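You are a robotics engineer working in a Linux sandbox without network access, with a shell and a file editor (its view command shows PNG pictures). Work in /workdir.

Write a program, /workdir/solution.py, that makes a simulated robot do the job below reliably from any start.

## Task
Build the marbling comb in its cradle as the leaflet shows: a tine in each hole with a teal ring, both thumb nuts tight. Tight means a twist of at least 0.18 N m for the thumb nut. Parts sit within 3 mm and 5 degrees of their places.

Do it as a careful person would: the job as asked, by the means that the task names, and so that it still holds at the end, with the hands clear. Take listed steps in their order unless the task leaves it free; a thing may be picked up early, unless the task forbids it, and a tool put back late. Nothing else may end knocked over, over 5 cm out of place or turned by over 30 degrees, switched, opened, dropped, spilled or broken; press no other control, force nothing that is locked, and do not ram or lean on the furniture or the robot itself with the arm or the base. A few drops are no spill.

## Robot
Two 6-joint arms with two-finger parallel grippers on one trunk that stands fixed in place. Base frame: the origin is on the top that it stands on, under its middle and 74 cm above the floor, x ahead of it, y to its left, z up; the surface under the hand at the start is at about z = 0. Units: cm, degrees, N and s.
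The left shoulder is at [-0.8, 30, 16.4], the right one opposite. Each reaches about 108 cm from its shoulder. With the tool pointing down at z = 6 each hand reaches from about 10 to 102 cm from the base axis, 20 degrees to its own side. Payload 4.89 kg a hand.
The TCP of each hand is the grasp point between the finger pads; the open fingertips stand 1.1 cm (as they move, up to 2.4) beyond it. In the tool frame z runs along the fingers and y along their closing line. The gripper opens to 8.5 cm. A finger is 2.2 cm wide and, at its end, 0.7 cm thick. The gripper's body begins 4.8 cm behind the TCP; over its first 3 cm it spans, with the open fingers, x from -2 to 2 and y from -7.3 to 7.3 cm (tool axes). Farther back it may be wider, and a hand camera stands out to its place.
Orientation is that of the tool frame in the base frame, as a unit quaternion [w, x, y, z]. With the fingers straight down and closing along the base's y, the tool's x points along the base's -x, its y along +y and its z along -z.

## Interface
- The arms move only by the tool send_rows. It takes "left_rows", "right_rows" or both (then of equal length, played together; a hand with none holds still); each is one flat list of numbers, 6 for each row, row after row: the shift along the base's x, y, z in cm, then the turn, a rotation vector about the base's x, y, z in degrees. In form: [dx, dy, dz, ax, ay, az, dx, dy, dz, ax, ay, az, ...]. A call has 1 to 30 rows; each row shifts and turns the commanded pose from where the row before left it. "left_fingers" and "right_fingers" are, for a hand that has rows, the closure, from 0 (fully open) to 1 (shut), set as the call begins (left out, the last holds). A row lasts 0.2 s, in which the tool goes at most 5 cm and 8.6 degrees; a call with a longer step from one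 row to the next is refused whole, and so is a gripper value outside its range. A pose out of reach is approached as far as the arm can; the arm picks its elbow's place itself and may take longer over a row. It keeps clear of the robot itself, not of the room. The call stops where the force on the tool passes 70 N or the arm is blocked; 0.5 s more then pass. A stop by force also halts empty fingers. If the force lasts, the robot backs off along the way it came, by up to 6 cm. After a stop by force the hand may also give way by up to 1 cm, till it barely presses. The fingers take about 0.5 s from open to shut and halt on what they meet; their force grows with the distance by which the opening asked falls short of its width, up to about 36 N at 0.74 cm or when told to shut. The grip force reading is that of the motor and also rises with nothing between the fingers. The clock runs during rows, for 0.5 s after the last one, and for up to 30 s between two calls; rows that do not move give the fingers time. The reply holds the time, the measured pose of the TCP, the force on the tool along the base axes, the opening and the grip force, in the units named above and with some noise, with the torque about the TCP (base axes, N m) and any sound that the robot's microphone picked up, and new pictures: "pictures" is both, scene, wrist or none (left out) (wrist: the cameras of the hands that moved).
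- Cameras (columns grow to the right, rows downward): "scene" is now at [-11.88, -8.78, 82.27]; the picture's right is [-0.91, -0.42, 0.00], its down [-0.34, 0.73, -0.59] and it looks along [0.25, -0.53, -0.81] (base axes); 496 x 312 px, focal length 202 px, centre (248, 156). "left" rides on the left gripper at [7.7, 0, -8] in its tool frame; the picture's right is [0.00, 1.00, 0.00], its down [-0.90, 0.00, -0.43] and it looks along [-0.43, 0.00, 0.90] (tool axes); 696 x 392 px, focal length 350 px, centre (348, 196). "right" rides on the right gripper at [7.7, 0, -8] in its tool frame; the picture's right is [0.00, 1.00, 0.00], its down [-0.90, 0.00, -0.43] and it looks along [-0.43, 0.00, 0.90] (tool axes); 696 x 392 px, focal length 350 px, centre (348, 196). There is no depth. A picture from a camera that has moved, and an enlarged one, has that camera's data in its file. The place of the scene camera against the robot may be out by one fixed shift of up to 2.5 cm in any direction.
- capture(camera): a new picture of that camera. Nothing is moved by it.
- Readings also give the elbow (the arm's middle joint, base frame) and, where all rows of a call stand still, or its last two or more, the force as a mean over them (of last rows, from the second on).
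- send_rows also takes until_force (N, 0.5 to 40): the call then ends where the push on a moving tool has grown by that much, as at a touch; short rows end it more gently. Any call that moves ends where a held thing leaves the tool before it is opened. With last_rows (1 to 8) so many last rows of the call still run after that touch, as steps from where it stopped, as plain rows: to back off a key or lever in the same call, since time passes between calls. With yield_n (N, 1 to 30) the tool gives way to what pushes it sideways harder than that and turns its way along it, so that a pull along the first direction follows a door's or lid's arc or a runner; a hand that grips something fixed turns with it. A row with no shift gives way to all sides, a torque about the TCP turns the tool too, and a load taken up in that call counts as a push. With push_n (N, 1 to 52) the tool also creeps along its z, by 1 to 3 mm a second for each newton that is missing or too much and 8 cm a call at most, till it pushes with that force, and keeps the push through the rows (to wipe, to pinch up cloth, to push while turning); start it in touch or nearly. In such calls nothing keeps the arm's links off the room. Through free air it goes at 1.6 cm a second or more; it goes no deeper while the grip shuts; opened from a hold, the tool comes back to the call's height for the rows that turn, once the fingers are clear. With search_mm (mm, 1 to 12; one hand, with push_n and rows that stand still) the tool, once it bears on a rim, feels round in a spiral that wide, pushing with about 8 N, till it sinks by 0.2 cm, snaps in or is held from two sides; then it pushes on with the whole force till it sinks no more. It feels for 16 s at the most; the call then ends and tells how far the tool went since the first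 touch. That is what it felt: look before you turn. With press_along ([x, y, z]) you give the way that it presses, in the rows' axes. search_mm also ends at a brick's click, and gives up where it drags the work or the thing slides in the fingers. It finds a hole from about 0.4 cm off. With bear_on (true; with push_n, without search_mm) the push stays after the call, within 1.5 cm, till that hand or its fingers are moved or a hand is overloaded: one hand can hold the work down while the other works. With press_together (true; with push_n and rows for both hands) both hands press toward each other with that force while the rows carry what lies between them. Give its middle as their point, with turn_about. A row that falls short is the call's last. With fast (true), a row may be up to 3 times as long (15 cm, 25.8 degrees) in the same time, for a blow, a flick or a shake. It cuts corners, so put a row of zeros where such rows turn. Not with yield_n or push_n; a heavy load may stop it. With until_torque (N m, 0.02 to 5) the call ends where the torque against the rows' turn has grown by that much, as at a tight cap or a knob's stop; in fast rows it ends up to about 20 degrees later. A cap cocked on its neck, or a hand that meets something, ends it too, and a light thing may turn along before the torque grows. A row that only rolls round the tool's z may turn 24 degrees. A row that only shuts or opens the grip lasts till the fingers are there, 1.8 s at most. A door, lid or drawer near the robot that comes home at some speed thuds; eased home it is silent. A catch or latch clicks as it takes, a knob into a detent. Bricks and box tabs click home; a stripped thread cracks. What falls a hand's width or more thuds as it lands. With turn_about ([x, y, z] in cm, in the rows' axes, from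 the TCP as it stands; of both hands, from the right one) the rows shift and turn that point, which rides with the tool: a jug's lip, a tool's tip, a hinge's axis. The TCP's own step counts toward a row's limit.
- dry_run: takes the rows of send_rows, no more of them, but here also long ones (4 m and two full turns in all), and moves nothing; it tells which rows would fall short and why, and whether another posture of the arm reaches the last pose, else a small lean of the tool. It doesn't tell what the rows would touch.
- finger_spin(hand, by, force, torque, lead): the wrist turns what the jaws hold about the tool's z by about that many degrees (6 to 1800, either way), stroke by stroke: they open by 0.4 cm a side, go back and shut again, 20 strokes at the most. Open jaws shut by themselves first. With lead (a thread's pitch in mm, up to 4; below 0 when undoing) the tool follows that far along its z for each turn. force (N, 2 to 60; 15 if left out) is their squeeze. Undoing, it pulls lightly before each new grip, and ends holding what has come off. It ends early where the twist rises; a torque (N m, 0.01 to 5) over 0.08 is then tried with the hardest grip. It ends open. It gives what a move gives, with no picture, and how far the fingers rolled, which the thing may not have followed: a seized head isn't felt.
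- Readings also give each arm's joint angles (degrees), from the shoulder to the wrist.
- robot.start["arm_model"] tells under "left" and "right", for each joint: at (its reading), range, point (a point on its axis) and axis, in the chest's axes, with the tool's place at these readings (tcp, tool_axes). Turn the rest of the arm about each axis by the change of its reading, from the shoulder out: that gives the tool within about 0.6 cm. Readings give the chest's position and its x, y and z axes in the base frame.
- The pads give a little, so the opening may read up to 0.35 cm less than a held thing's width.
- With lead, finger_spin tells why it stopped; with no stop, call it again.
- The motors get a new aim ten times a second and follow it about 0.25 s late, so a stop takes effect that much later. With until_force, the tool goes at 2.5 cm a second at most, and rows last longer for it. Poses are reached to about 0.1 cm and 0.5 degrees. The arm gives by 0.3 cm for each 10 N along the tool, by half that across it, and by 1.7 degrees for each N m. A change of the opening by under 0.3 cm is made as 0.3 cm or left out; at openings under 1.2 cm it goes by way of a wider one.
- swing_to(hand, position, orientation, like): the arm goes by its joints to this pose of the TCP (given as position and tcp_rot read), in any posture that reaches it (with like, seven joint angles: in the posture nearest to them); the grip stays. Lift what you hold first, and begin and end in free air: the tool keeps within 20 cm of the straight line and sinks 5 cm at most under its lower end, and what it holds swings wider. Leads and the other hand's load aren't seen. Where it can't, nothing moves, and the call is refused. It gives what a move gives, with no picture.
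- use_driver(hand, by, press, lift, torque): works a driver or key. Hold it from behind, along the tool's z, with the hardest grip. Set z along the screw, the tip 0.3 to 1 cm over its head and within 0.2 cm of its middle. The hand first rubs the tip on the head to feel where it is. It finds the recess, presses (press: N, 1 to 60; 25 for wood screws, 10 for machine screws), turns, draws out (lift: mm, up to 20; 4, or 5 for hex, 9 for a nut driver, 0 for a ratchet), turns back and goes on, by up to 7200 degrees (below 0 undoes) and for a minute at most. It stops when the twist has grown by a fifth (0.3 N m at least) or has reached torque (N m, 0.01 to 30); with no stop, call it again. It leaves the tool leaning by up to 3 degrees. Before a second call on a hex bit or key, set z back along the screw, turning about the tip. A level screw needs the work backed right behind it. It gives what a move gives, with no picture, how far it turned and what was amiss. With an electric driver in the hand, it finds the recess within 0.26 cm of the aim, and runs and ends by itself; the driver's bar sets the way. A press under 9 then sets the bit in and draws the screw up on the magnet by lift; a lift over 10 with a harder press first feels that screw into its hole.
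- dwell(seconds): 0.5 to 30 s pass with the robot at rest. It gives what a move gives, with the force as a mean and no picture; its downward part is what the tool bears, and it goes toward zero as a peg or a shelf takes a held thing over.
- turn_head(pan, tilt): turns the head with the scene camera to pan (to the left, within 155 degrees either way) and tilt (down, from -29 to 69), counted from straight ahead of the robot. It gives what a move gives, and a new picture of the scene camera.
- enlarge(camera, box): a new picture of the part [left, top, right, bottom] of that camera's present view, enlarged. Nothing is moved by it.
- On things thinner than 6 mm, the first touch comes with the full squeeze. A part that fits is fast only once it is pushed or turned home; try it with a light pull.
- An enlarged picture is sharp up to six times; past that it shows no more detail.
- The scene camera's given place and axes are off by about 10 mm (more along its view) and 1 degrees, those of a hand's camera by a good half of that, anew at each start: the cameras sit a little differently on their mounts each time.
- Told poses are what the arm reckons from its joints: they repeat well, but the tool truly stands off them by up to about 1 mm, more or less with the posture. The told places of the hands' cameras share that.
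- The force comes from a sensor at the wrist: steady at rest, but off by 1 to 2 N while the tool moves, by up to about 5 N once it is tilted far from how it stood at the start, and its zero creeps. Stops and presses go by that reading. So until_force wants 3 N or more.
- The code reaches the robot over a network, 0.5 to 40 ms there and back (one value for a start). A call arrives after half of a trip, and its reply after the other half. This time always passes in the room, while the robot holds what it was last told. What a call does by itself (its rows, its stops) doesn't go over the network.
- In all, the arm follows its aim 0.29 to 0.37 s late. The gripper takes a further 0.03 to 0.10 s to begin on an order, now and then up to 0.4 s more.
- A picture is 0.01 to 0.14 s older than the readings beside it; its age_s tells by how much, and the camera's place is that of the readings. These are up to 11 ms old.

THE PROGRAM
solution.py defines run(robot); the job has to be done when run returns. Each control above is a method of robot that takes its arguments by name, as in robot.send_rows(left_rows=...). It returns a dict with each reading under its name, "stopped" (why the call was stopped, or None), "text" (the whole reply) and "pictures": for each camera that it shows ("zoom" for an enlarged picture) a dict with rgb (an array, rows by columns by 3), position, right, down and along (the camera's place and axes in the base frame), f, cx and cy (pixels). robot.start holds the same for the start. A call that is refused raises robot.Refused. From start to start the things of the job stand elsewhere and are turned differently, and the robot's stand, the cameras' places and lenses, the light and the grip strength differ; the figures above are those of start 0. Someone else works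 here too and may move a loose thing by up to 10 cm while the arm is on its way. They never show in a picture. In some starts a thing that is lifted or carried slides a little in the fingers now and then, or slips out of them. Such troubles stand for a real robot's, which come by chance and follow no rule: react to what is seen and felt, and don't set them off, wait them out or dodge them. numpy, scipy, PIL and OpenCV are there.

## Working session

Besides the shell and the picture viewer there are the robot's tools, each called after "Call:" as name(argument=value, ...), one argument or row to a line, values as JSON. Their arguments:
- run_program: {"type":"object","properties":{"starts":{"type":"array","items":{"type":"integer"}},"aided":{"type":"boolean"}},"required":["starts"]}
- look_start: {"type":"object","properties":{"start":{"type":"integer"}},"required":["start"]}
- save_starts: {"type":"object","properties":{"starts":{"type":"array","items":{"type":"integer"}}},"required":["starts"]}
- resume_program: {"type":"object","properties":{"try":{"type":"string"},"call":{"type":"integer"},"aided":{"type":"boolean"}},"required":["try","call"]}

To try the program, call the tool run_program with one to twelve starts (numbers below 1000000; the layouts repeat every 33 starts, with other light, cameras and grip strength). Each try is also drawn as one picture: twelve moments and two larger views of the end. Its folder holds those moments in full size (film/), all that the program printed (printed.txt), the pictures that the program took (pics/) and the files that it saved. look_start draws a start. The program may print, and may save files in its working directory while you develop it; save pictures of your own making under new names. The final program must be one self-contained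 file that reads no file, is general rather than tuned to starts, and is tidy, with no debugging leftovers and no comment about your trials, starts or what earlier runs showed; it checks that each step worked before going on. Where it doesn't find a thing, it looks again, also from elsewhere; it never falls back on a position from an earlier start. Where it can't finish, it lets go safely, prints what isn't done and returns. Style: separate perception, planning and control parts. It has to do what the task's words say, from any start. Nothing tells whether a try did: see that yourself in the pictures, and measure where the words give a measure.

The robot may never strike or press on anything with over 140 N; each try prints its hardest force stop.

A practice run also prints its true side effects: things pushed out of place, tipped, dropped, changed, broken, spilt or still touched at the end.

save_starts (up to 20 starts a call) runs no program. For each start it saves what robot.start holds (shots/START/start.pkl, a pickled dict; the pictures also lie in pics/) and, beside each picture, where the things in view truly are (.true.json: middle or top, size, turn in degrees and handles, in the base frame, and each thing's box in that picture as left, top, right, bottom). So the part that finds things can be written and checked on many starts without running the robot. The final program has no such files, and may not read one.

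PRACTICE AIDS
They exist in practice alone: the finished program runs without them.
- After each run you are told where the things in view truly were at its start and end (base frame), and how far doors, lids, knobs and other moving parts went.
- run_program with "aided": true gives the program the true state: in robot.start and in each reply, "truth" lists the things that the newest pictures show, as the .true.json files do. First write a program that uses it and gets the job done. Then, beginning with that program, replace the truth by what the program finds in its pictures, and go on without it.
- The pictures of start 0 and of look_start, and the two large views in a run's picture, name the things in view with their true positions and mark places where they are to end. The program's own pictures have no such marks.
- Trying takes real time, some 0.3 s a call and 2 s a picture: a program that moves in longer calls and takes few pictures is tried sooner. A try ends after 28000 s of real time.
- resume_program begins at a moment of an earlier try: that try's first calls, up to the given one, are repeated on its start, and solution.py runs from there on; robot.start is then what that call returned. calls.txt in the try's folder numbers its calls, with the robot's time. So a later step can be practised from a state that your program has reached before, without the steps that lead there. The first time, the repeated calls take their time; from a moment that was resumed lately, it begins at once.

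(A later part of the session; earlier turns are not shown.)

```bash
cd /workdir/dev; cat parts/45_stock* parts/46_checks*
```

```text
def spot(view, kind, freedom=ON_TABLE, boxes=()):
    """Fits of the things of that kind that a picture shows standing on the table."""
    fits = [fit([view], kind, guess, np.clip(kind.size / 5, 0.6, 1.2 + kind.size / 30), freedom, boxes)
            for guess in propose(view, kind, boxes)]
    return sorted([f for f in fits if f.worth > 0], key=lambda f: -f.worth)


def same_place(kind, one, other, distance):
    turned = (yaw_of(one) - yaw_of(other) + kind.period / 2) % kind.period - kind.period / 2 if kind.period else 0
    axis = [(0, 0, 0), origin(kind.boxes[0].pose)]
    return norm(carry(one, axis) - carry(other, axis)).max() < distance and abs(turned) < 4 * distance


def in_conflict(kind, sighting, things):
    """Whether a sighting lies in or behind one of the things."""
    middle = origin(sighting.pose @ kind.boxes[0].pose)
    eye = origin(sighting.traces[0].view.pose)
    return any(box.distance(middle) < 0.3 or (thing.kind is LEAFLET and box.blocks(eye, middle))
               for thing in things for box in thing.boxes())


class Stock:
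    """Gathers what a number of pictures show into one list of things, and finds the cameras' mounts from them."""

    def __init__(self):
        self.views, self.sightings, self.evidence = [], {kind: [] for kind in WANTED}, {}

    def add(self, view):
        self.views.append(view)
        for kind, sightings in self.sightings.items():
            sightings += spot(view, kind, UNCALIBRATED)

    def things(self):
        """For each kind as many things as are wanted, the best attested ones."""
        self.evidence = {}
        for kind, count in WANTED.items():
            for _ in range(count):
                free = [f for f in self.sightings[kind] if not in_conflict(kind, f, self.evidence)]
                groups = [[f] + [g for g in free if g is not f and same_place(kind, f.pose, g.pose, 2.8)]
                          for f in sorted(free, key=lambda f: -f.worth)]
                best = max(groups, key=lambda group: sum(f.worth for f in group), default=[])
                if sum(f.worth for f in best) > LEAST_WORTH:
                    pose = best[0].pose
                    self.evidence[Thing(kind, flat(*origin(pose)[:2], yaw_of(pose) * (kind.period > 0)))] = best
        return list(self.evidence)

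    def leads(self):
        """Points of things that are still wanted and that some picture hints at."""
        lacking = [kind for kind, count in WANTED.items() if sum(t.kind is kind for t in self.evidence) < count]
        hints = [(f.worth, carry(f.pose, kind.marks[0].points)) for kind in lacking for f in self.sightings[kind]
                 if not in_conflict(kind, f, self.evidence)]
        return [points for _, points in sorted(hints, key=lambda hint: -hint[0])]

    def bare_table(self):
        """Points among the job's things, 1 cm apart, at which the pictures show nothing else."""
        boxes = [thing.boxes()[0] for thing in self.evidence if thing.kind is not LEAFLET]
        corners = np.concatenate([carry(box.pose, oblong(*2 * box.half[:2], 0))[:, :2] for box in boxes])
        cells = dots(*(np.arange(np.floor(axis.min()) - 3, axis.max() + 4) for axis in corners.T), 0)
        sides = ConvexHull(corners).equations
        cells = cells[(cells[:, :2] @ sides[:, :2].T + sides[:, 2]).max(1) < 3]
        bare = np.min([box.distance(cells) for box in boxes], 0) < 1.5
        for view in self.views:
            table = view.paint("grey") * (np.abs(view.light) < 0.35)
            bare |= view.sees(cells) & (view.sample(table, view.project(cells)) > 0.5)
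        return cells[bare]

    def calibrate(self, mounts):
        """Adjusts the mounts and the things till all sightings agree; gives each hand's remaining doubt in cm."""
        things = [thing for thing in self.evidence if thing.kind is not LEAFLET]
        starts = [thing.pose for thing in things]
        seen = [(k, f.traces[0], SIDES.index(f.traces[0].view.side), turn(z=180 * np.round(
            (yaw_of(f.pose) - yaw_of(thing.pose)) / 180) if thing.kind.period else yaw_of(f.pose)))
                for k, thing in enumerate(things) for f in self.evidence[thing]]

        def unpack(x):
            moves = x[12:].reshape(-1, 3) * ON_TABLE[[0, 1, 5]] * [[1, 1, t.kind.period > 0] for t in things]
            return x[:12].reshape(2, 6) * MOUNT_ERROR, starts @ flat(*moves.T)

        x = np.zeros(12 + 3 * len(things))
        for noise in (8.0, 2.5, 0.7):
            def misfits(x):
                offsets, poses = unpack(x)
                return np.concatenate([t.misfit(poses[k] @ turned, offsets[side])[t.found] / noise
                                       for k, t, side, turned in seen])

            x, spread = robust_solve(misfits, x)
        offsets, poses = unpack(x)
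        for side, offset in zip(SIDES, offsets):
            mounts[side][:] = offset
        for thing, pose in zip(things, poses):
            thing.put(pose)
        return dict(zip(SIDES, norm((np.sqrt(np.diag(spread))[:12].reshape(2, 6) * MOUNT_ERROR)[:, :3])))


def ringed_holes(view, spine):
    """The holes that have a teal ring, or None if the picture does not tell for every hole."""
    rings = np.array([carry(spine.pose, circle(0.52, SPINE_TOP, x, y, 12)) for x, y in HOLES])
    seen = view.sees(rings)
    teal = (view.sample(view.paint("teal"), view.project(rings)) * seen).sum(1) / np.maximum(seen.sum(1), 1)
    if (seen.mean(1) < 0.5).any() or (np.abs(teal - 0.3) < 0.1).any():
        return None
    return [hole for hole, share in zip(HOLES, teal) if share > 0.3]


def shows_tine(view, pose, boxes):
    """Whether a tine's bare metal head shows where that pose puts it; None if the place is out of sight."""
    inside = np.concatenate([circle(0.3, z, count=8) for z in (SHANK + 0.3, TINE_TOP)])
    if view.sees(carry(pose, inside), boxes).mean() < 0.7:
        return None
    head = fit([view], TINE, pose, 0.25, np.array([0.12, 0.12, 0.1, 0.5, 0.5, 1e-3]), boxes, shift(), TINE.solids[:1])
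    pixels = view.project(carry(head.pose, inside))
    grey, light = view.sample(view.paint("grey"), pixels).mean(), view.sample(view.light, pixels).mean()
    print("   tine?", round(head.shown, 2), round(grey, 2), round(light, 2))
    return grey > 0.6 and head.shown + min(abs(light), 0.3) > 0.6


def fit_held(view, kind, tool, held):
    """Where a held part sits in the fingers: about as before, or else slid and swivelled between the pads."""
    across = unit(held[1, :3] * [1, 1, 0])
    pivot = frame(np.stack([np.cross(across, UP), across, UP], 1), carry(inverse(held), [PADS])[0])

    def attempt(slide, error, freedom):
        return fit([view], kind, tool @ held @ pivot @ slide @ inverse(pivot), error, freedom, pivot=pivot)

    snug = attempt(np.eye(4), 0.25, AS_GRIPPED)
    change = step_between(tool @ held @ pivot, snug.pose @ pivot)
    if not kind.period and snug.shown > 0.8 and norm(change[:3]) < 0.25 and norm(change[3:]) < 3:
        return snug
    best = attempt(np.eye(4), 0.8 if kind.period else 0.3, SLID)
    if best.shown < 0.8:
        x, z, swivel = grid((-0.6, 0, 0.6), (-0.4, 0.2), (-16, -6, 6, 16))
        fits = [best] + [attempt(slide, 0.4, SLID) for slide in shift(x, 0, z) @ turn(y=swivel)]
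        best = max(fits, key=lambda f: f.shown * min(f.in_view, fits[0].in_view))
    return best
```

```bash
cd /workdir/dev; cat parts/50_planning* parts/60_control*
```

```text
# =============================================================================
# Planning
# =============================================================================

# Room is told in four figures: what the robot's own limits leave, the gap from the arm to the things,
# the gap from the held part to the things, and the height of hand and part over the travel floor.
CLOSE = np.array([0.0, 0.12, -np.inf, -np.inf])
TRAVEL = np.array([1.5, 2.0, 2.0, 0.0])
AMPLE = 6.0  # more room than this is not told apart
LOW_FLOOR, HIGH_FLOOR = 7.0, 29.0  # over the job's loose things, and over whatever else may stand about
SWING = np.array([1.0, 1.0, 0.7, 0.5, 0.45, 0.25])  # about how far the hand goes for a degree of each joint
TUCKED = np.array([[0, -15, 100, 85, 90, 0], [0, -40, 110, 70, 90, 0]], float)
LEANS = np.array([0, 12, -12, 22, -22, 32, -32, 42, -42, 52], float)
CORNER_LEANS, CORNER_BITE = np.array([24.0, 34, 44]), 0.52  # and how far under a lying head's middle the pads reach
HOVER = 2.0  # a held part is aimed from this far over its seat
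STAND_OFF = 9.0  # the empty hand comes and goes along its own axis, and looks from this far back
STOP_OVER_COST = 8.0
MIDDLE = np.array([34.0, 0.0, 0.0])  # where both arms reach with ease
LONGEST_STROKE = 210.0


@dataclass
class Rig:
    """An arm as it is to move: its opening, and the part that it holds with its pose in the tool frame."""

    side: str
    opening: float
    kind: Kind = None
    held: np.ndarray = None


@dataclass
class Move:
    """One carry: which hand takes the part, how (the tool's pose in the part's frame), and where to."""

    cost: float
    side: str
    grip: np.ndarray
    seat: Seat


@dataclass
class Stroke:
    """How a nut is turned: which hand, its pose in the nut's frame at the stroke's start, and how far it turns."""

    cost: float
    side: str
    grip: np.ndarray
    arc: float


@cache
def grips(kind, to_carry=True):
    """The tool's poses, in a part's frame, in which it can be held, and what each costs.

    A round part is carried only so that the camera sees past it to its seat.  A tine can also be
    held by the very corner of the pads, which leaves the fingers clear of the table as it lies.
    """
    lean, offset = grid(LEANS[(LEANS > -15) | (kind.period > 0) | (not to_carry)], kind.hold.offsets)
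    slant, low_corner = np.radians(np.abs(lean)), np.interp(np.abs(lean), [0, 20, 45], [1.1, 0.6, 0.3])
    tips = vec(offset + np.sign(lean) * (1.1 * np.cos(slant) - low_corner), 0, kind.hold.lowest + 1.1 * np.sin(slant))
    poses = shift(*tips.T) @ tool_axes(0, lean)
    costs = (lean / np.where(lean < 0, 16, 25)) ** 2 + 0.3 * np.abs(offset)
    if kind is TINE:
        slant = np.radians(90 - LYING_TILT - CORNER_LEANS)
        tips = shift(1.1 - CORNER_BITE / 2 / np.sin(slant), 0, CORNER_BITE / 2 / np.cos(slant))
        poses = np.concatenate([poses, shift(z=HEAD) @ tool_axes(0, CORNER_LEANS) @ tips])
        costs = np.concatenate([costs, 2 + ((CORNER_LEANS - 34) / 20) ** 2])
    poses = poses @ shift(z=-finger_reach(kind.hold.width))
    centres, radii = hand_shape(kind.hold.opening).moved(poses).spheres()
    clear = np.min([box.distance(centres) - radii for box in kind.boxes], (0, 2)) > 0.2
    return poses[clear], costs[clear]


def turns(kind):
    """The turns about its upright that leave a part as it is."""
    return turn(z=np.arange(0, 360, kind.period or 15))


def swing(start, end):
    return norm((end - start) * SWING)


class Planner:
    """Chooses postures and routes from what is known of the robot and the table."""

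    def __init__(self, body, world):
        self.body, self.world, self.rest, self.known = body, world, {}, {}

    def idle(self, side):
        """The posture of the other arm while this one works."""
        return self.rest.get(OTHER[side], self.body.joints(OTHER[side]))

    def room(self, rig, joints, idle=None):
        """The four figures of room for each posture; idle is the other arm's posture, if not the present one."""
        joints = np.asarray(joints, float)
        room = np.full(joints.shape[:-1] + (4,), -np.inf)
        arm, other = ARMS[rig.side], OTHER[rig.side]
        able = arm.slack(np.nan_to_num(joints)) > -1
        if not able.any():
            return room
        joints, idle = joints[able], self.body.joints(other) if idle is None else idle
        tool, links = arm.pose(joints), arm.links(joints)
        idle_tool, idle_opening = ARMS[other].pose(idle), self.body.opening(other)
        hand = hand_keep_out(rig.opening).moved(tool)
        beside = HEAD_COLUMN + ARMS[other].links(idle)
        rest_of_robot = beside + hand_keep_out(idle_opening).moved(idle_tool)
        limits = [arm.slack(joints), (hand + links[arm.WRIST]).gaps(links[arm.ROOT]).min(-1) - KEEP_OUT,
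                  (hand + links[arm.MOVING]).gaps(rest_of_robot).min(-1) - KEEP_OUT]
        hand = hand_shape(rig.opening).moved(tool)
        limits.append(10 * (self.gap(links[arm.SHOULDERS]) - 0.15))
        arm_gap = np.minimum(self.gap(hand), self.gap(links[arm.OUTER]) - 0.8)
        load_gap, height = np.full(len(joints), AMPLE), self.height(hand)
        if rig.kind:
            load = rig.kind.hold.rods.moved(tool @ np.broadcast_to(rig.held, able.shape + (4, 4))[able])
            robot = links[arm.ROOT] + beside + hand_shape(idle_opening).moved(idle_tool)
            limits.append(2 * (load.gaps(robot).min(-1) - 0.3))
            load_gap, height = self.gap(load), np.minimum(height, self.height(load))
        room[able] = np.stack([np.min(limits, 0), arm_gap, load_gap, height], -1)
        return room

    def gap(self, rods):
        """The least gap from the rods to the table and the things on it."""
        centres, radii = rods.spheres()
        gaps = np.minimum(centres[..., 2] - radii, AMPLE)
        for thing in self.world.things:
            near = norm(centres - thing.middle()) < radii + 1.3 * thing.kind.size + AMPLE
            points, sizes = centres[near], np.broadcast_to(radii, near.shape)[near]
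            if len(points):
                gaps[near] = np.min([gaps[near]] + [box.distance(points) - sizes for box in thing.boxes()], 0)
        return gaps.min(-1)

    def height(self, rods):
        """How far the rods stay over the travel floor, which is low only round the job's things."""
        ends, radii = np.concatenate([rods.a, rods.b], -2), np.tile(rods.radius, 2)
        away = np.full(ends.shape[:-1], np.inf)
        for thing in self.world.things if self.rest else ():
            if thing.kind is not LEAFLET:
                away = np.minimum(away, norm((ends - thing.middle())[..., :2]) - thing.kind.size)
        return (ends[..., 2] - radii - np.interp(away, [16, 30], [LOW_FLOOR, HIGH_FLOOR])).min(-1)

    # ---- routes ----

    def route(self, rig, goal):
        """Postures that lead from the present one to the goal in straight legs of the joints, or None."""
        arm = ARMS[rig.side]
        ends = np.stack([self.body.joints(rig.side), goal])
        ends_room = np.maximum(self.room(rig, ends), -20)

        def passable(joints):
            easing = ends_room - 0.1 + 0.12 * swing(joints[:, None], ends)[..., None]
            return (self.room(rig, joints) >= np.minimum(easing.min(1), TRAVEL)).all(-1)

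        def leg_is_free(start, end):
            return passable(np.linspace(start, end, int(swing(start, end) / 1.5) + 3)[1:-1]).all()

        if leg_is_free(*ends):
            return [goal]
        line = arm.pose(np.linspace(*ends, 5))
        outward = unit((origin(line) - arm.foot) * [1, 1, 0])
        stops = [arm.joints(shift(*(out * outward + up * UP).T) @ line)
                 for out, up in ((0, 4), (0, 10), (0, 22), (7, 4), (12, 12), (-10, 10), (-20, 22))]
        headings = np.concatenate([ends[:, 0], np.arange(ends[:, 0].min() - 30, ends[:, 0].max() + 31, 30)])
        heading, posture, roll = grid(headings, range(len(TUCKED)), ends[:, 5])
        stops.append(TUCKED[posture] + np.outer(heading, np.eye(6)[0]) + np.outer(roll, np.eye(6)[5]))
        stops = np.concatenate(stops)
        stops = np.concatenate([ends, stops[(self.room(rig, stops) >= TRAVEL).all(-1)]])
        lengths, checked = swing(stops[:, None], stops) + 8, set()
        lengths[0, 1] = 0
        for _ in range(250):
            before, way = dijkstra(lengths, indices=0, return_predecessors=True)[1], [1]
            if before[1] < 0:
                break
            while way[0]:
                way.insert(0, before[way[0]])
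            for leg in zip(way, way[1:]):
                if leg not in checked and not leg_is_free(*stops[list(leg)]):
                    lengths[leg] = 0
                    break
                checked.add(leg)
            else:
                return list(stops[way[1:]])
        return None

    def choose_rests(self):
        """For each arm, the folded posture in which it is least in the other one's way."""
        places = np.concatenate([carry(self.world.all(CRADLE)[0].pose, dots([-10, -5, 0, 5, 10], [0], 12))]
                                + [[thing.middle() + 6 * UP] for thing in self.world.things if thing.kind.hold])
        place, yaw, lean = grid(range(len(places)), np.arange(0, 360, 45), (0, 25))
        chosen = {}
        for side, arm in ARMS.items():
            working = ARMS[OTHER[side]]
            joints = working.joints(shift(*places[place].T) @ tool_axes(yaw, lean))
            joints = joints[working.slack(np.nan_to_num(joints)) > 0]
            busy = working.links(joints)[arm.MOVING] + hand_keep_out(4).moved(working.pose(joints))
            rests = TUCKED[0] + np.outer(np.arange(-165, 166, 15), np.eye(6)[0])
            rests = rests[(self.room(Rig(side, FULL_OPENING), rests, TUCKED[0] - [90, 0, 0, 0, 0, 0]) >= TRAVEL).all(-1)]
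            gaps = [np.minimum(busy.gaps(arm.links(rest) + hand_keep_out(4).moved(arm.pose(rest))).min(-1), 6).sum()
                    for rest in rests]
            chosen[side] = rests[np.argmax(np.array(gaps) / max(len(joints), 1) - 0.0005 * np.abs(rests[:, 0]))]
        self.rest = chosen

    def sweep(self, side):
        """The headings between which the arm's shoulder can turn from its rest without meeting a thing."""
        arm, headings = ARMS[side], np.arange(-180.0, 181, 2)
        links = arm.links(TUCKED[0] + np.outer(headings, np.eye(6)[0]))
        barred, rest = headings[self.gap(links[arm.SHOULDERS]) < 0.3], self.rest[side][0]
        return barred[barred < rest].max(initial=-180) - 3, barred[barred > rest].min(initial=180) + 3

    # ---- viewpoints ----

    def viewpoints(self, sides, points, weights, distance, unlike=()):
        """Hands and postures whose camera sees the most of the weighted points, the best first.

        Postures in which the tool is turned like one of the unlike poses count less.
        """
        aims, left = [], weights.copy()
        while len(aims) < 10 and left.max() > 0.05 * weights.max():
            aims.append(points[left.argmax()])
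            left[norm(points - aims[-1]) < 0.3 * distance] = 0
        aims.append(np.average(points, axis=0, weights=weights))
        aim, yaw, slope = grid(range(len(aims)), np.arange(0, 360, 30), (0, 18, 36))
        axes = (tool_axes(yaw, slope - 25.5) @ CAMERA)[:, :3, :3]
        tools = frame(axes, np.array(aims)[aim] - distance * axes[:, :, 2]) @ inverse(CAMERA)
        leaflets, choices = [box for thing in self.world.all(LEAFLET) for box in thing.boxes()], []
        for side in sides:
            arm, other, idle = ARMS[side], ARMS[OTHER[side]], self.idle(side)
            rig, joints = Rig(side, self.body.opening(side)), arm.joints(tools)
            low, high = self.sweep(side) if self.rest else (-180, 180)
            fine = ((self.room(rig, joints, idle) >= TRAVEL + [0.5, 0.5, 0, 0]).all(-1)
                    & (joints[:, 0] > low) & (joints[:, 0] < high))
            joints, poses = joints[fine], tools[fine]
            in_tool = carry(inverse(poses), points)
            x, y, z = np.moveaxis(carry(inverse(CAMERA), in_tool), -1, 0)
            seen = (np.abs(x) < 0.88 * z) & (np.abs(y) < 0.48 * z) & (norm(vec(x, y, z)) < 1.5 * distance)
            for box in finger_boxes(rig.opening):
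                seen &= ~box.blocks(origin(CAMERA), in_tool)
            worth = 1 / (1 + swing(self.body.joints(side), joints) / 400)
            for pose in unlike:
                worth = worth * np.clip(norm(step_between(pose, poses)[:, 3:]) / 110, 0.05, 1)
            in_the_way = HEAD_COLUMN + other.links(idle, arm.VISIBLE) + hand_shape(4)[8:].moved(other.pose(idle))
            for k in np.argsort(-(seen @ weights) * worth)[:50]:
                links = in_the_way + arm.links(joints[k], arm.VISIBLE)[arm.ROOT]
                clear = ~hidden(origin(poses[k] @ CAMERA), points[seen[k]], leaflets, links)
                choices.append((weights[seen[k]] @ clear * worth[k], side, joints[k]))
        return [choice[1:] for choice in sorted(choices, key=lambda choice: -choice[0]) if choice[0] > 0]

    # ---- carries ----

    def strain(self, side, kind, tools, held, rise, stand_off=STAND_OFF):
        """What it costs to work at each pose of the tool; infinite where it cannot be done.

        The empty hand needs its stand-off behind the pose, the loaded one a rise above it.
        """
        arm, idle, (low, high) = ARMS[side], self.idle(side), self.sweep(side)
        joints = arm.joints(np.stack([tools, tools @ shift(z=-stand_off), shift(z=rise) @ tools]))
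        with np.errstate(invalid="ignore"):
            fine = ((swing(joints[:1], joints) < 45) & (joints[..., 0] > low) & (joints[..., 0] < high)).all(0)
        room = np.full(tools.shape[:-2] + (4,), np.inf)
        for stage, loaded in zip(joints, (False, False, True)):
            load = (kind, np.broadcast_to(held, tools.shape)[fine]) if loaded else ()
            room[fine] = np.minimum(room[fine], self.room(Rig(side, kind.hold.opening, *load), stage[fine], idle))
            fine &= (room >= CLOSE).all(-1)
        cost = 6 * np.clip(1 - room[..., 0] / 3.2, 0, 1) ** 2 + 2 * np.clip(1 - room[..., 1] / 0.6, 0, 1) ** 2
        return np.where(fine, cost, np.inf)

    def ways(self, side, kind, pose, rise):
        """What it costs to hold a part at that pose, for each of its grips and turns."""
        key = (side, kind, rise, np.array([pose] + [thing.pose for thing in self.world.things]).tobytes())
            holds = grips(kind)[0][:, None]
            self.known[key] = self.strain(side, kind, pose @ turns(kind) @ holds, inverse(holds), rise)

    def moves(self, part, seat):
        """The carries that take the part straight to the seat, the best first."""
        kind, moves = part.kind, []
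        holds, costs = grips(kind)
        for side in SIDES:
            with self.world.supposing(without=[part]):
                takes = self.ways(side, kind, part.pose, lift_for(part))
                if not np.isfinite(takes).any():
                    continue
                puts = np.min([self.ways(side, kind, shift(z=fall) @ seat.pose, seat.depth + HOVER) + fall / 2
                               for fall in seat.falls], 0)
            reach = swing(self.body.joints(side), ARMS[side].joints(part.pose @ turns(kind) @ holds[:, None]))
            totals = takes + np.nan_to_num(reach) / 250 + (costs + puts.min(1))[:, None]
            moves += [Move(totals[g, t], side, turns(kind)[t] @ holds[g], seat)
                      for g, t in np.argwhere(np.isfinite(totals))]
        return sorted(moves, key=lambda move: move.cost)

    def cost(self, part, seat):
        return min([move.cost for move in self.moves(part, seat)[:1]], default=np.inf)

    def can_take(self, part):
        """Whether a hand can take the part up without much strain."""
        with self.world.supposing(without=[part]):
            return any((self.ways(side, part.kind, part.pose, lift_for(part)).min(1) + grips(part.kind)[1]).min()
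                       < STOP_OVER_COST for side in SIDES)

    def free_seats(self, part, near):
        """Places where the part can be set down for a while: in a holder, then on the table near that point."""
        kind, bare = part.kind, self.world.bare
        seats = [seat for holder in self.world.all(HOLDER) if kind is TINE for seat in holder_seats(holder)]
        middles, headings = bare[(bare[:, :2] % 3 == 0).all(1)], kind.headings(30)
        middles = middles[np.argsort(norm(middles - near))]
        place, heading = grid(range(len(middles)), headings)
        poses, rods = flat(*middles[place, :2].T, heading), kind.hold.rods.moved(kind.rest)
        patch = dots(*(np.arange(axis.min() - 2, axis.max() + 2.1) for axis in np.concatenate([rods.a, rods.b]).T[:2]), 0)
        poses = poses[np.isin(np.round(carry(poses, patch)) @ [1000, 1, 0], bare @ [1000, 1, 0]).mean(1) > 0.95]
        centres, radii = rods.moved(poses).spheres()
        poses = poses[np.min([box.distance(centres) - radii for box in self.world.boxes(but=[part])], (0, 2)) > 2.5]
        poses = np.concatenate([poses[:8], poses[8:][np.random.default_rng(0).permutation(len(poses[8:][:400]))]])
        return ([seat for seat in seats if not self.world.occupant(seat)]
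                + [Seat(None, pose @ kind.rest, falls=(0.0, 0.2)) for pose in poses[:70]])

    def stop_overs(self, part, seats, built=()):
        """Carries to places from which the part can go on to each of the seats, once those parts are built in."""
        found, ahead = [], origin(seats[0].pose)
        for count, stop in enumerate(self.free_seats(part, ahead + 20 * unit(MIDDLE - ahead))):
            with self.world.supposing(without=[part]), self.world.supposing_built(built):
                onward = max(self.cost(Thing(part.kind, stop.local, stop.base), seat) for seat in seats)
            if np.isfinite(onward):
                found += [Move(move.cost + onward, move.side, move.grip, stop) for move in self.moves(part, stop)[:2]]
            if found and min(move.cost for move in found) < 2 * grips(part.kind)[1][-1] * (part.kind is TINE) + 3 + 0.2 * count:
                break
        return sorted(found, key=lambda move: move.cost)

    def options(self, part, seat, patience):
        """Carries that bring the part on toward the seat: straight ones up to that cost, stop-overs, the rest."""
        straight = self.moves(part, seat)
        yield from [move for move in straight if move.cost < patience][:10]
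        yield from self.stop_overs(part, [seat])[:8]
        yield from [move for move in straight if move.cost >= patience][:10]

    def pairs(self, parts, seats):
        """Which part is to go to which seat, as cost, part and seat; the easiest first."""
        with self.world.supposing(without=[part for part in parts if part.kind is TINE]):
            costs = np.array([[min(self.cost(part, seat), 3 * STOP_OVER_COST) for seat in seats] for part in parts])
        pairs = [(costs[p, s], parts[p], seats[s]) for p, s in zip(*linear_sum_assignment(costs))]
        return sorted(pairs, key=lambda pair: pair[0])

    def puts(self, rig, seat):
        """How the held part can be turned in the seat, and from what height it is let go; the best first."""
        turned, fall = grid(range(len(turns(rig.kind))), seat.falls)
        turned = turns(rig.kind)[turned]
        tools = shift(z=fall) @ seat.pose @ turned @ inverse(rig.held)
        costs = (self.strain(rig.side, rig.kind, tools, rig.held, seat.depth + HOVER) + fall
                 + np.nan_to_num(swing(self.body.joints(rig.side), ARMS[rig.side].joints(tools))) / 250)
        return [(turned[k], fall[k]) for k in np.argsort(costs) if np.isfinite(costs[k])]

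    def strokes(self, seat):
        """Ways to turn a nut clockwise on that stud, the best first."""
        (holds, costs), step, strokes = grips(NUT, to_carry=False), 7.5, []
        down = seat.pose @ shift(z=NUT_DOWN - seat.local[2, 3])
        axes = turn(z=-np.arange(0, 360, step)) @ holds[:, None]
        for side in SIDES:
            with self.world.supposing(without=[self.world.occupant(seat)]):
                turning, coming = (self.strain(side, NUT, down @ axes, inverse(holds[:, None]), NUT_CATCH, back)
                                   for back in (0.0, STAND_OFF))
            joints = ARMS[side].joints(down @ axes)
            smooth = np.nan_to_num(swing(joints, np.roll(joints, 1, 1)), nan=99) < 15
            worst = turning
            for count in range(1, int(LONGEST_STROKE / step) + 1):
                worst = np.maximum(worst, np.roll(np.where(smooth, turning, np.inf), -count, 1))
                totals = np.maximum(worst, np.roll(coming, -(count // 2), 1)) + 0.3 * costs[:, None] + 300 / (count * step)
                strokes += [Stroke(totals[g, t], side, axes[g, t], count * step)
                            for g, t in enumerate(totals.argmin(1)) if np.isfinite(totals[g, t])]
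        return sorted(strokes, key=lambda stroke: stroke.cost)


def lift_for(part):
    """How far a part has to be raised to be clear of where it sits."""
    return max(LOW_FLOOR + 0.5 - part.pose[2, 3], 3.0 if part.base is None else SHANK + 1.5 if part.kind is TINE else 4.0)


# =============================================================================
# Control
# =============================================================================

ROW_SHIFT, ROW_TURN, CALL_ROWS = 4.6, 8.0, 30


class Body:
    """The robot: its latest readings, its cameras, and the moves that it is given."""

    def __init__(self, robot):
        self.robot, self.state = robot, dict(robot.start)
        self.mounts = {side: np.zeros(6) for side in SIDES}  # how far each camera sits off its told place

    def call(self, control, **arguments):
        try:
            reply = getattr(self.robot, control)(**arguments)
        except self.robot.Refused as refusal:
            raise Failure(f"{control} was refused: {refusal}") from refusal
        self.state.update(reply)
        return reply

    # ---- readings ----

    def pose(self, side):
        axes = Rotation.from_quat(np.roll(self.state[side + "_tcp_rot"], -1)).as_matrix()
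        return frame(axes, self.state[side + "_position"])

    def joints(self, side):
        return np.delete(np.array(self.state[side + "_joint angles"], float), 2)

    def opening(self, side):
        return self.state[side + "_opening"]

    def holds(self, side, kind):
        return abs(self.opening(side) - kind.hold.width + 0.05) < 0.35 and self.state[side + "_grip_force"] > 6

    def wrench(self, side):
        """Force on the tool, and torque about the TCP."""
        return np.array(self.state[side + "_ft_force"], float), np.array(self.state[side + "_ft_torque"], float)

    # ---- cameras ----

    def view(self, side, picture, whole=None):
        arm, other = ARMS[side], OTHER[side]
        links = (HEAD_COLUMN + arm.links(self.joints(side), arm.VISIBLE)[arm.ROOT]
                 + ARMS[other].links(self.joints(other), arm.VISIBLE)
                 + hand_shape(self.opening(other)).moved(self.pose(other)))
        fingers = [box.moved(self.pose(side)) for box in finger_boxes(self.opening(side))]
        return View(side, picture, self.mounts[side], fingers, links, whole)

    def look(self, side):
        return self.view(side, self.call("capture", camera=side)["pictures"][side])

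    def magnify(self, side, whole, points):
        """An enlarged picture of the part of the whole view that holds the points."""
        pixels = np.clip(whole.project(points), 0, whole.size)
        size = whole.size * np.clip((np.ptp(pixels, axis=0) / whole.size).max() + 0.03, 0.25, 1)
        corner = np.clip((pixels.min(0) + pixels.max(0) - size) / 2, 0, whole.size - size)
        box = [int(value) for value in (*corner, *(corner + size))]
        return self.view(side, self.call("enlarge", camera=side, box=box)["pictures"]["zoom"], whole)

    # ---- moves ----

    def rows(self, side, poses):
        return step_between(np.concatenate([[self.pose(side)], poses[:-1]]), poses)

    def follow(self, side, poses, opening=None, **options):
        """Takes the tool through the poses, one for each row; tells whether it was stopped."""
        rows = self.rows(side, np.asarray(poses))
        if opening is not None:
            options[side + "_fingers"] = float(np.clip(1 - opening / FULL_OPENING, 0, 1))
        for first in range(0, len(rows), CALL_ROWS):
            options[side + "_rows"] = rows[first:first + CALL_ROWS].ravel().tolist()
            stopped = self.call("send_rows", **options)["stopped"]
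            if stopped and "left the tool" in stopped and not opening:
                raise Dropped(f"the part slipped from the {side} hand")
            if stopped:
                return True
        return False

    def set_fingers(self, side, opening):
        self.follow(side, [self.pose(side)], opening)

    def glide(self, side, goal, pace=1.0, **options):
        """A straight move at that share of the top speed; tells whether it was stopped."""
        start = self.pose(side)
        return self.follow(side, between(start, goal, eased(effort(step_between(start, goal)) / pace)), **options)

    def settle(self, side, goal):
        """Takes out what is left between the tool and the goal."""
        for _ in range(3):
            left = step_between(self.pose(side), goal)
            if norm(left[:3]) < 0.04 and norm(left[3:]) < 0.25:
                return
            self.glide(side, goal, 0.5)
        if norm(left[:3]) > 0.5 or norm(left[3:]) > 2:
            raise Failure(f"the {side} hand falls short of its aim")

    def lower(self, side, goal, entry, touch):
        """Goes straight down to the goal or a touch, creeping at the end and at that height over it.

        Gives how far the tool stays short.
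        """
        heights = [self.pose(side)[2, 3] - goal[2, 3]]
        while heights[-1] > 0:
            creep = heights[-1] < 0.5 or -0.5 < heights[-1] - entry < 0.6
            heights.append(max(0.0, heights[-1] - (0.1 if creep else 0.3)))
        self.follow(side, shift(z=heights[1:] or [0.0]) @ goal, until_force=touch)
        return self.pose(side)[2, 3] - goal[2, 3]

    def route_poses(self, side, route):
        arm, poses = ARMS[side], []
        for start, end in zip([self.joints(side)] + route, route):
            fine = np.linspace(start, end, 100)
            along = arm.pose(fine)
            spent = np.concatenate([[0], np.cumsum(effort(step_between(along[:-1], along[1:])) + 1e-6)])
            shares = np.interp(eased(spent[-1]) * spent[-1], spent, np.linspace(0, 1, len(fine)))
            poses.append(arm.pose(start + shares[:, None] * (end - start)))
        return np.concatenate(poses)

    def travel(self, side, route, opening=None):
        poses = self.route_poses(side, route)
        if self.follow(side, np.concatenate([poses, poses[-1:]]), opening):
            raise Failure(f"the {side} arm was stopped on its way")
        if swing(self.joints(side), route[-1]) > 8:
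            raise Failure(f"the {side} arm did not arrive")

    def can_follow(self, side, route, then=()):
        """Asks the robot whether it could go along the route, and from there straight through further poses."""
        poses = self.route_poses(side, route)
        picks = np.linspace(len(poses) - 1, 0, min(len(poses), CALL_ROWS - len(then)))[::-1]
        poses = np.array([*poses[np.round(picks).astype(int)], *then])
        try:
            return "every row is in reach" in self.call("dry_run", **{side + "_rows": self.rows(side, poses).ravel().tolist()})["text"]
        except Failure:
            return False


def effort(steps):
    """How many rows each step takes at the top speed."""
    return np.maximum(norm(steps[..., :3]) / ROW_SHIFT, norm(steps[..., 3:]) / ROW_TURN)


def eased(rows):
    """How far along a move of that many full rows each row ends, if it starts and stops gently."""
    for count in range(1, int(rows) + 6):
        order = np.arange(count)
        sizes = np.minimum(1, np.minimum(0.5 * (order + 1), 0.3 * (count - order)))
        if sizes.sum() >= rows:
            break
    return np.cumsum(sizes) / sizes.sum()
```

```bash
cd /workdir/dev; cat parts/70_job*
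```

```text
# =============================================================================
# Job
# =============================================================================

TABLE = dots(np.arange(-8, 81, 4), np.arange(-108, 109, 4), 0)  # where things are looked for
PROBES = [(0, 0), (0, 0), (0.16, 0), (-0.16, 0), (0, 0.16), (0, -0.16), (0.3, 0), (-0.3, 0)]
TIGHT = 0.28


class Mover:
    """Brings the arms to postures, one at a time, by planned routes that the robot has confirmed."""

    def __init__(self, body, planner):
        self.body, self.planner = body, planner

    def go(self, rig, joints, then=()):
        """Tells whether there was a way to the posture, and on through the further poses."""
        route = self.planner.route(rig, joints)
        if route is None or not self.body.can_follow(rig.side, route, then):
            print("   no way", route is None, self.body.state["text"][:250] if route is not None else joints.round())
            return False
        self.body.travel(rig.side, route)
        return True

    def empty(self, side):
        return Rig(side, self.body.opening(side))

    def park(self, side):
        rest = self.planner.rest.get(side)
        return rest is None or swing(self.body.joints(side), rest) < 3 or self.go(self.empty(side), rest)

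    def prepare(self, side, opening=None):
        """Gets the other arm out of this one's way, and sets this one's fingers."""
        if not (self.park(OTHER[side]) or self.park(side) and self.park(OTHER[side])):
            raise Failure(f"the {OTHER[side]} arm finds no way to its rest")
        if opening and abs(self.body.opening(side) - opening) > 0.3:
            self.body.set_fingers(side, opening)

    def look_at(self, points, distance, weights=None, sides=SIDES, unlike=()):
        weights = np.ones(len(points)) if weights is None else weights
        for side, joints in self.planner.viewpoints(sides, points, weights, distance, unlike)[:12]:
            self.prepare(side)
            if self.go(self.empty(side), joints):
                return self.body.look(side)
        raise Failure("no camera can be brought to the place")


class Scout:
    """Finds the things and keeps the world true to the pictures."""

    def __init__(self, body, world, mover):
        self.body, self.world, self.mover = body, world, mover

    def likely_places(self):
        """Weights for the table's points: high before the hands, low far from them."""
        middle = np.mean([self.body.robot.start[side + "_position"] for side in SIDES], 0) * [0, 1, 0] + [28, 0, 0]
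        weights = np.exp(-norm((TABLE - middle) / [32, 48, 1]) ** 4) + 0.02 * np.exp(-norm(TABLE - middle) / 60)
        return weights * np.all([norm(TABLE - arm.foot) > 9 for arm in ARMS.values()], 0)

    def survey(self):
        """Looks about till every part is found; then finds the cameras' mounts from closer looks."""
        stock, weights, followed = Stock(), self.likely_places(), []
        views = [self.body.look(side) for side in SIDES]
        for _ in range(16):
            for view in views:
                stock.add(view)
                self.world.things = stock.things()
                weights[view.sees(TABLE, self.world.boxes()) & (norm(TABLE - origin(view.pose)) < 75)] *= 0.15
            if len(self.world.things) == sum(WANTED.values()):
                break
            for box in self.world.boxes():
                weights[box.distance(TABLE) < 1] = 0
            leads = [lead for lead in stock.leads() if all(norm(lead[0] - done) > 3 for done in followed)]
            if leads and len(stock.views) > 3 + 2 * len(followed):
                followed.append(leads[0][0])
                views = [self.mover.look_at(leads[0], 42)]
            else:
                views = [self.mover.look_at(TABLE, 50, weights)]
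        else:
            raise Failure("not all parts were found")
        stock.calibrate(self.body.mounts)
        self.mover.planner.choose_rests()
        for side in sorted(SIDES, key=lambda side: side != views[-1].side):
            self.calibrate(stock, side)
        self.world.bare = stock.bare_table()
        for holder in self.world.all(HOLDER):
            self.world.things += [Thing(TINE, seat.local, holder) for seat in holder_seats(holder)]

    def calibrate(self, stock, side):
        things = [thing for thing in self.world.things if thing.kind.period == 180]
        points = [carry(thing.pose, oblong(*2 * thing.kind.boxes[0].half[:2], 2)) for thing in things]
        weights = np.repeat([3.0 if thing.kind is SPINE else 1.0 for thing in things], 4)
        poses = []
        while len(poses) < 5:
            stock.add(self.mover.look_at(np.concatenate(points), 30, weights, [side], poses))
            poses.append(self.body.pose(side))
            self.world.things = stock.things()
            doubt = stock.calibrate(self.body.mounts)[side]
            print("   mount", side, self.body.mounts[side].round(2), round(doubt, 3))
            if len(poses) > 1 and doubt < 0.05:
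                return

    def others(self, thing):
        return self.world.boxes(but=[thing])

    def confirm(self, thing, view):
        """Fits a thing that stands loose anew; searches for it and fails if it is no longer about there."""
        before = thing.pose
        found = fit([view], thing.kind, before, 0.3 if thing.kind is TINE else 0.6, ON_TABLE, self.others(thing))
        print("   confirm", thing.kind.name, round(found.shown, 2), round(found.in_view, 2), step_between(before, found.pose).round(2))
        if found.shown < 0.7 or found.in_view < 0.25:
            self.search(thing, origin(before), view)
        else:
            thing.put(found.pose)
        if not same_place(thing.kind, before, thing.pose, 1.0) or found.shown < 0.7:
            raise Failure(f"the {thing.kind.name} is not where it was")

    def as_seen(self, views, seat, guess, boxes=()):
        """The seat's pose by these pictures of its base, which takes out their camera's own small errors."""
        if seat.base is None:
            return guess
        base = fit(views, seat.base.kind, guess @ inverse(seat.local), 0.3, NEARLY_KNOWN,
                   self.others(seat.base) + list(boxes), seat.local @ shift(z=seat.depth))
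        print("   base", round(base.shown, 2), round(base.in_view, 2), step_between(guess, base.pose @ seat.local).round(2))
        return base.pose @ seat.local if base.shown > 0.5 else guess

    def sits(self, part, view):
        """Whether the picture shows the part where the world has it."""
        pose = self.as_seen([view], Seat(part.base, part.local), part.pose)
        if part.base is None:
            found = fit([view], part.kind, pose, 0.3 if part.kind is TINE else 0.6, ON_TABLE, self.others(part))
            print("   lies", round(found.shown, 2), round(found.in_view, 2), step_between(pose, found.pose).round(2))
            if found.worth > 0:
                part.put(found.pose)
            return found.worth > 0
        if part.kind is TINE:
            return shows_tine(view, pose, self.others(part))
        found = fit([view], part.kind, pose, 0.5, ANY_WAY * (1 if part.kind.period else 0.2), self.others(part))
        ends = [(x * part.kind.size * 0.8, 0, 0) for x in (-1, 1)] if part.kind.period else [(0, 0, 0.7)]
        off = norm(carry(found.pose, ends) - carry(pose, ends)).max()
        print("   seated", round(found.shown, 2), round(found.in_view, 2), step_between(pose, found.pose).round(2), round(off, 2))
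        return found.shown > 0.55 and off < 0.45

    def find(self, part, seats, near):
        """Finds a part whose place is in doubt: in one of the seats, or else lying about near that point."""
        if part not in self.world.things:
            self.world.things.append(part)
        for seat in seats:
            part.base, part.local = seat.base, seat.local
            if self.sits(part, self.mover.look_at(carry(part.pose, np.concatenate([s.corners for s in part.kind.solids[:1]])), 24)):
                return
        self.search(part, near)

    def search(self, thing, near, view=None):
        """Finds a thing again: round that point, then farther off."""
        weights = np.exp(-(norm((TABLE - near)[:, :2]) / 11) ** 2) + 0.003 * self.likely_places()
        with self.world.supposing(without=[t for t in self.world.things if thing in (t, t.base)]):
            for _ in range(10):
                view = view or self.mover.look_at(TABLE, 36, weights)
                for found in spot(view, thing.kind, boxes=self.world.boxes()):
                    if found.worth > LEAST_WORTH and not in_conflict(thing.kind, found, self.world.things):
                        thing.base, thing.local = None, found.pose
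                        return
                weights[view.sees(TABLE, self.world.boxes()) & (norm(TABLE - origin(view.pose)) < 60)] *= 0.2
                view = None
        raise Failure(f"the {thing.kind.name} was not found again")

    def read_rings(self, spine):
        points, poses = carry(spine.pose, vec(*np.transpose(HOLES), SPINE_TOP)), []
        for _ in range(4):
            view = self.mover.look_at(points, 24, unlike=poses)
            poses.append(self.body.pose(view.side))
            holes = ringed_holes(view, Thing(SPINE, fit([view], SPINE, spine.pose, 0.4, NEARLY_KNOWN, self.others(spine)).pose))
            if holes:
                return holes
        raise Failure("the rings could not be read")


class Carrier:
    """Takes parts and puts them in their seats."""

    def __init__(self, body, world, planner, mover, scout):
        self.body, self.world, self.planner, self.mover, self.scout = body, world, planner, mover, scout

    def bring(self, part, seat):
        """Gets the part into the seat, by way of a stop-over if need be."""
        patience = STOP_OVER_COST
        for _ in range(8):
            if self.carry(part, self.planner.options(part, seat, patience)):
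                patience = np.inf
            if self.world.occupant(seat) is part:
                return
        raise Failure(f"the {part.kind.name} could not be put in its place")

    def carry(self, part, moves):
        """Makes the first of the moves that the robot can make, and tells whether it went as planned.

        If not, the part is left lying and the world knows where.
        """
        move = next((move for move in moves if self.approach(part, move)), None)
        if move is None:
            raise Failure(f"no hand can carry the {part.kind.name}")
        print(f"{self.body.state['time']:.0f} carry", part.kind.name, move.side, round(move.cost, 1), origin(part.pose).round(1), origin(move.seat.pose).round(1))
        source = Seat(part.base, part.local)
        try:
            rig = self.take(part, move)
            self.put(part, rig, move.seat)
            return True
        except Dropped as failure:
            print(f"Trying again, as {failure}.")
            near = origin(self.body.pose(move.side))
            self.let_go(move.side, part.kind)
            self.scout.find(part, [seat for seat in (move.seat, source) if norm((origin(seat.pose) - near)[:2]) < 6], near)
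        except Failure as failure:
            print(f"Trying again, as {failure}.")
            if part not in self.world.things:
                raise
        return False

    def let_go(self, side, kind):
        self.body.set_fingers(side, kind.hold.opening)
        self.body.glide(side, self.body.pose(side) @ shift(z=-STAND_OFF), 0.3)

    def approach(self, part, move):
        """Goes to the stand-off over the part, if the robot confirms both ends of the move."""
        side, seat, arm = move.side, move.seat, ARMS[move.side]
        self.mover.prepare(side, part.kind.hold.opening)
        with self.world.supposing(without=[part]):
            places = self.planner.puts(Rig(side, part.kind.hold.width, part.kind, inverse(move.grip)), seat)[:2]
        for tool in [shift(z=fall) @ seat.pose @ turned @ move.grip for turned, fall in places]:
            route = self.planner.route(self.mover.empty(side), arm.joints(shift(z=seat.depth + HOVER) @ tool))
            if route is not None and self.body.can_follow(side, route, [tool, tool @ shift(z=-STAND_OFF)]):
                tool = part.pose @ move.grip
                return self.mover.go(self.mover.empty(side), arm.joints(tool @ shift(z=-STAND_OFF)),
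                                     [tool, shift(z=lift_for(part)) @ tool])
            print("   put not confirmed", route is None, self.body.state["text"][:250])
        return False

    def take(self, part, move):
        body, side, kind = self.body, move.side, part.kind
        for back in (5.0, 0.0):
            view = body.look(side)
            self.scout.confirm(part.base or part, view)
            pose = self.scout.as_seen([view], Seat(part.base, part.local), part.pose)
            if kind is TINE and part.base and shows_tine(view, pose, self.scout.others(part)) is False:
                raise Failure("the tine is not in its holder")
            tool = pose @ move.grip
            if body.glide(side, tool @ shift(z=-back), 0.3, **({} if back else {"until_force": 7})):
                body.glide(side, tool @ shift(z=-STAND_OFF), 0.4)
                raise Failure(f"the fingers met something on their way to the {kind.name}")
        body.settle(side, tool)
        body.set_fingers(side, 0)
        if not body.holds(side, kind):
            self.let_go(side, kind)
            raise Failure(f"the fingers missed the {kind.name}")
        rig = Rig(side, kind.hold.width, kind, inverse(body.pose(side)) @ pose)
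        self.world.things.remove(part)
        body.glide(side, shift(z=lift_for(part)) @ body.pose(side), 0.25)
        return rig

    def sight(self, rig, seat=None, seat_pose=None):
        """Looks where the part sits in the fingers; given a seat, also gives where that is."""
        body, side, kind = self.body, rig.side, rig.kind
        if not body.holds(side, kind):
            raise Dropped(f"the {kind.name} slipped from the {side} hand")
        views, tool = [body.look(side)], body.pose(side)
        if not kind.period:
            points = [carry(tool @ rig.held, solid.corners) for solid in kind.solids]
            if seat:
                points.append(carry(seat_pose, circle(1.2, seat.depth)))
            views.append(body.magnify(side, views[0], np.concatenate(points)))
        found = fit_held(views[-1], kind, tool, rig.held)
        print("   held", round(found.shown, 2), round(found.in_view, 2), (step_between(rig.held, inverse(tool) @ found.pose)).round(2))
        if found.shown > 0.5:
            rig.held = inverse(tool) @ found.pose
        return self.scout.as_seen(views, seat, seat_pose, Thing(kind, tool @ rig.held).boxes()) if seat else seat_pose

    def hover(self, rig, seat):
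        """Brings the held part over its seat; gives its turn and fall there, and the seat's pose as seen."""
        arm = ARMS[rig.side]
        for turned, fall in self.planner.puts(rig, seat)[:8]:
            down = shift(z=fall) @ seat.pose @ turned
            over = shift(z=seat.depth + HOVER) @ down
            beside = [shift(z=4) @ over @ shift(y=y) for y in (6, -6) if rig.kind.period and seat.base]
            beside.sort(key=lambda pose: -self.planner.room(rig, arm.joints(pose @ inverse(rig.held)))[0])
            for first in beside + [over]:
                tools = np.array([first, over, down]) @ inverse(rig.held)
                joints = arm.joints(tools[0])
                if (self.planner.room(rig, joints) >= CLOSE).all() and self.mover.go(rig, joints, tools[1:]):
                    return turned, fall, self.sight(rig, seat, seat.pose)
        raise Failure(f"the {rig.kind.name} cannot be brought over its place")

    def put(self, part, rig, seat):
        body, side, kind = self.body, rig.side, rig.kind
        self.sight(rig)
        turned, fall, target = self.hover(rig, seat)
        entry = seat.depth - fall
        for along, across in PROBES:
            closing = unit(body.pose(side)[:3, 1] * [1, 1, 0])
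            probe = shift(*(along * np.cross(closing, UP) + across * closing + fall * UP))
            for _ in range(3):
                tool = probe @ target @ turned @ inverse(rig.held)
                body.settle(side, shift(z=entry + 1.5) @ tool)
                target = self.sight(rig, None if kind.period else seat, target)
                tool, before = probe @ target @ turned @ inverse(rig.held), tool
                if norm(origin(tool @ rig.held) - origin(before @ rig.held)) < 0.15:
                    break
            body.settle(side, shift(z=entry + 1.5) @ tool)
            press = 0.0 if fall else 0.15
            short = body.lower(side, shift(z=-press) @ tool, entry + press, kind.hold.touch) - press
            print("   lowered", along, across, round(short, 2), body.wrench(side)[0])
            if short < max(0.3, entry / 2, entry - 1.2):
                break
            body.glide(side, shift(z=1.5) @ body.pose(side), 0.3)
        else:
            raise Failure(f"the {kind.name} does not go into its place")
        self.let_go(side, kind)
        part.base, part.local = seat.base, seat.local @ turned
        self.world.things.append(part)
        if not self.scout.sits(part, body.look(side)):
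            self.scout.find(part, [Seat(part.base, part.local)], origin(part.pose))


class Tightener:
    """Screws the nuts down in strokes, turning the hand about the stud."""

    def __init__(self, body, world, planner, mover):
        self.body, self.world, self.planner, self.mover = body, world, planner, mover

    def screw(self, seat, turns, torque):
        """Turns the nut by that many turns at most; tells whether the twist reached the torque."""
        body, nut = self.body, self.world.occupant(seat)
        nut.local = shift(*origin(nut.local))
        stroke = next((stroke for stroke in self.planner.strokes(seat)[:12] if self.approach(nut, stroke)), None)
        if stroke is None:
            raise Failure("no hand can turn the nut")
        side, middle = stroke.side, stroke.arc / 2
        print(f"{body.state['time']:.0f} screw", side, stroke.arc, round(stroke.cost, 1))
        whole = body.look(side)
        view = body.magnify(side, whole, carry(nut.pose, circle(2.0, 0.7)))
        found = fit([view], NUT, nut.pose, 0.3, NEARLY_KNOWN, self.world.boxes(but=[nut]))
        print("   nut", round(found.shown, 2), step_between(nut.pose, found.pose).round(2))
        centre = shift(*(origin(found.pose) - origin(nut.pose)) * [1, 1, 0]) @ nut.pose
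        body.glide(side, centre @ turn(z=-middle) @ stroke.grip, 0.3, until_force=8)
        angle, left, tight = middle, 360.0 * turns, False
        while left > 5 and not tight:
            body.follow(side, self.arc(centre, stroke, angle, 0, 1.0))
            body.settle(side, centre @ stroke.grip)
            free = body.wrench(side)
            body.set_fingers(side, 0)
            held = body.wrench(side)
            if not body.holds(side, NUT):
                raise Failure("the fingers missed the nut")
            tight = body.follow(side, self.arc(centre, stroke, 0, min(stroke.arc, left), 0.6, PITCH), until_torque=torque)
            angle = (yaw_of(centre @ stroke.grip @ inverse(body.pose(side)) @ np.eye(4)) + 20) % 360 - 20
            force, moment = body.wrench(side)
            lever = (origin(body.pose(side)) - origin(centre)) / 100
            print("   stroke", round(angle), tight, "free", free[0], free[1][2], "shut", held[0], held[1][2], "end", force, moment[2],
                  round(moment[2] + np.cross(lever, force)[2], 3))
            body.set_fingers(side, NUT.hold.opening)
            sunk = shift(z=-PITCH * angle / 360)
            centre, nut.local, left = sunk @ centre, sunk @ nut.local, left - angle
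        body.follow(side, self.arc(centre, stroke, angle, middle, 1.0))
        body.glide(side, body.pose(side) @ shift(z=-STAND_OFF), 0.3)
        return tight

    @staticmethod
    def arc(centre, stroke, start, end, pace, pitch=0.0):
        angles = start + (end - start) * eased(abs(end - start) / ROW_TURN / pace)
        return shift(z=-pitch * angles / 360) @ centre @ turn(z=-angles) @ stroke.grip

    def approach(self, nut, stroke):
        side = stroke.side
        self.mover.prepare(side, NUT.hold.opening)
        angles = stroke.arc * np.array([4, 3, 2, 1, 0, 2, 4, 5, 6, 7, 8]) / 8
        tools = nut.pose @ turn(z=-angles) @ stroke.grip
        return self.mover.go(self.mover.empty(side), ARMS[side].joints(tools[0] @ shift(z=-STAND_OFF)), tools)


class Job:
    def __init__(self, robot):
        self.body, self.world = Body(robot), World()
        self.planner = Planner(self.body, self.world)
        self.mover = Mover(self.body, self.planner)
        self.scout = Scout(self.body, self.world, self.mover)
        self.carrier = Carrier(self.body, self.world, self.planner, self.mover, self.scout)
        self.tightener = Tightener(self.body, self.world, self.planner, self.mover)

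    @property
    def spine(self):
        return self.world.all(SPINE)[0]

    def fetch_far_parts(self):
        """The comb will stand in the way of an arm's shoulder; parts out of reach by then are fetched first."""
        cradle = self.world.all(CRADLE)[0]
        spine = Thing(SPINE, spine_seat(cradle).local, cradle)
        bar = Thing(BAR, bar_seat(spine).local, spine)
        for kind, seats, built in ((BAR, [bar_seat(spine)], [spine]), (NUT, nut_seats(spine), [spine, bar]),
                                   (TINE, tine_seats(spine, [HOLES[0], HOLES[-1]]), [spine])):
            for part in self.world.all(kind):
                for _ in range(4):
                    with self.world.supposing_built(built):
                        if self.planner.can_take(part):
                            break
                    self.carrier.carry(part, self.planner.stop_overs(part, seats, built))

    def seat_spine(self):
        self.carrier.bring(self.spine, spine_seat(self.world.all(CRADLE)[0]))

    def set_tines(self):
        seats = tine_seats(self.spine, self.scout.read_rings(self.spine))
        while empty := [seat for seat in seats if not self.world.occupant(seat)]:
            _, tine, seat = self.planner.pairs([t for t in self.world.all(TINE) if t.base is not self.spine], empty)[0]
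            self.carrier.bring(tine, seat)

    def lay_bar(self):
        self.carrier.bring(self.world.all(BAR)[0], bar_seat(self.spine))

    def fasten_nuts(self):
        seats = sorted(nut_seats(self.spine), key=lambda seat: -min([s.cost for s in self.planner.strokes(seat)], default=0))
        for k, seat in enumerate(seats):
            loose = [nut for nut in self.world.all(NUT) if nut.base is not self.spine]
            nut = next(nut for _, nut, stud in self.planner.pairs(loose, seats[k:]) if stud is seat)
            self.carrier.bring(nut, seat)
            self.tightener.screw(seat, 5.3, 0.2)
        for seat in (seats[1], seats[0], seats[1]):
            self.tightener.screw(seat, 2, TIGHT)


def run(robot):
    job = Job(robot)
    steps = [("find the parts", job.scout.survey), ("fetch the far parts", job.fetch_far_parts),
             ("seat the spine", job.seat_spine), ("set the tines", job.set_tines),
             ("lay the handle bar", job.lay_bar), ("fasten the nuts", job.fasten_nuts)]
    for k, (name, step) in enumerate(steps):
        try:
            step()
        except Failure as failure:
            print(f"Stopped, as {failure}. Not done: {', '.join(name for name, _ in steps[k:])}.")
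            break
    for side in SIDES:
        job.mover.park(side)
```

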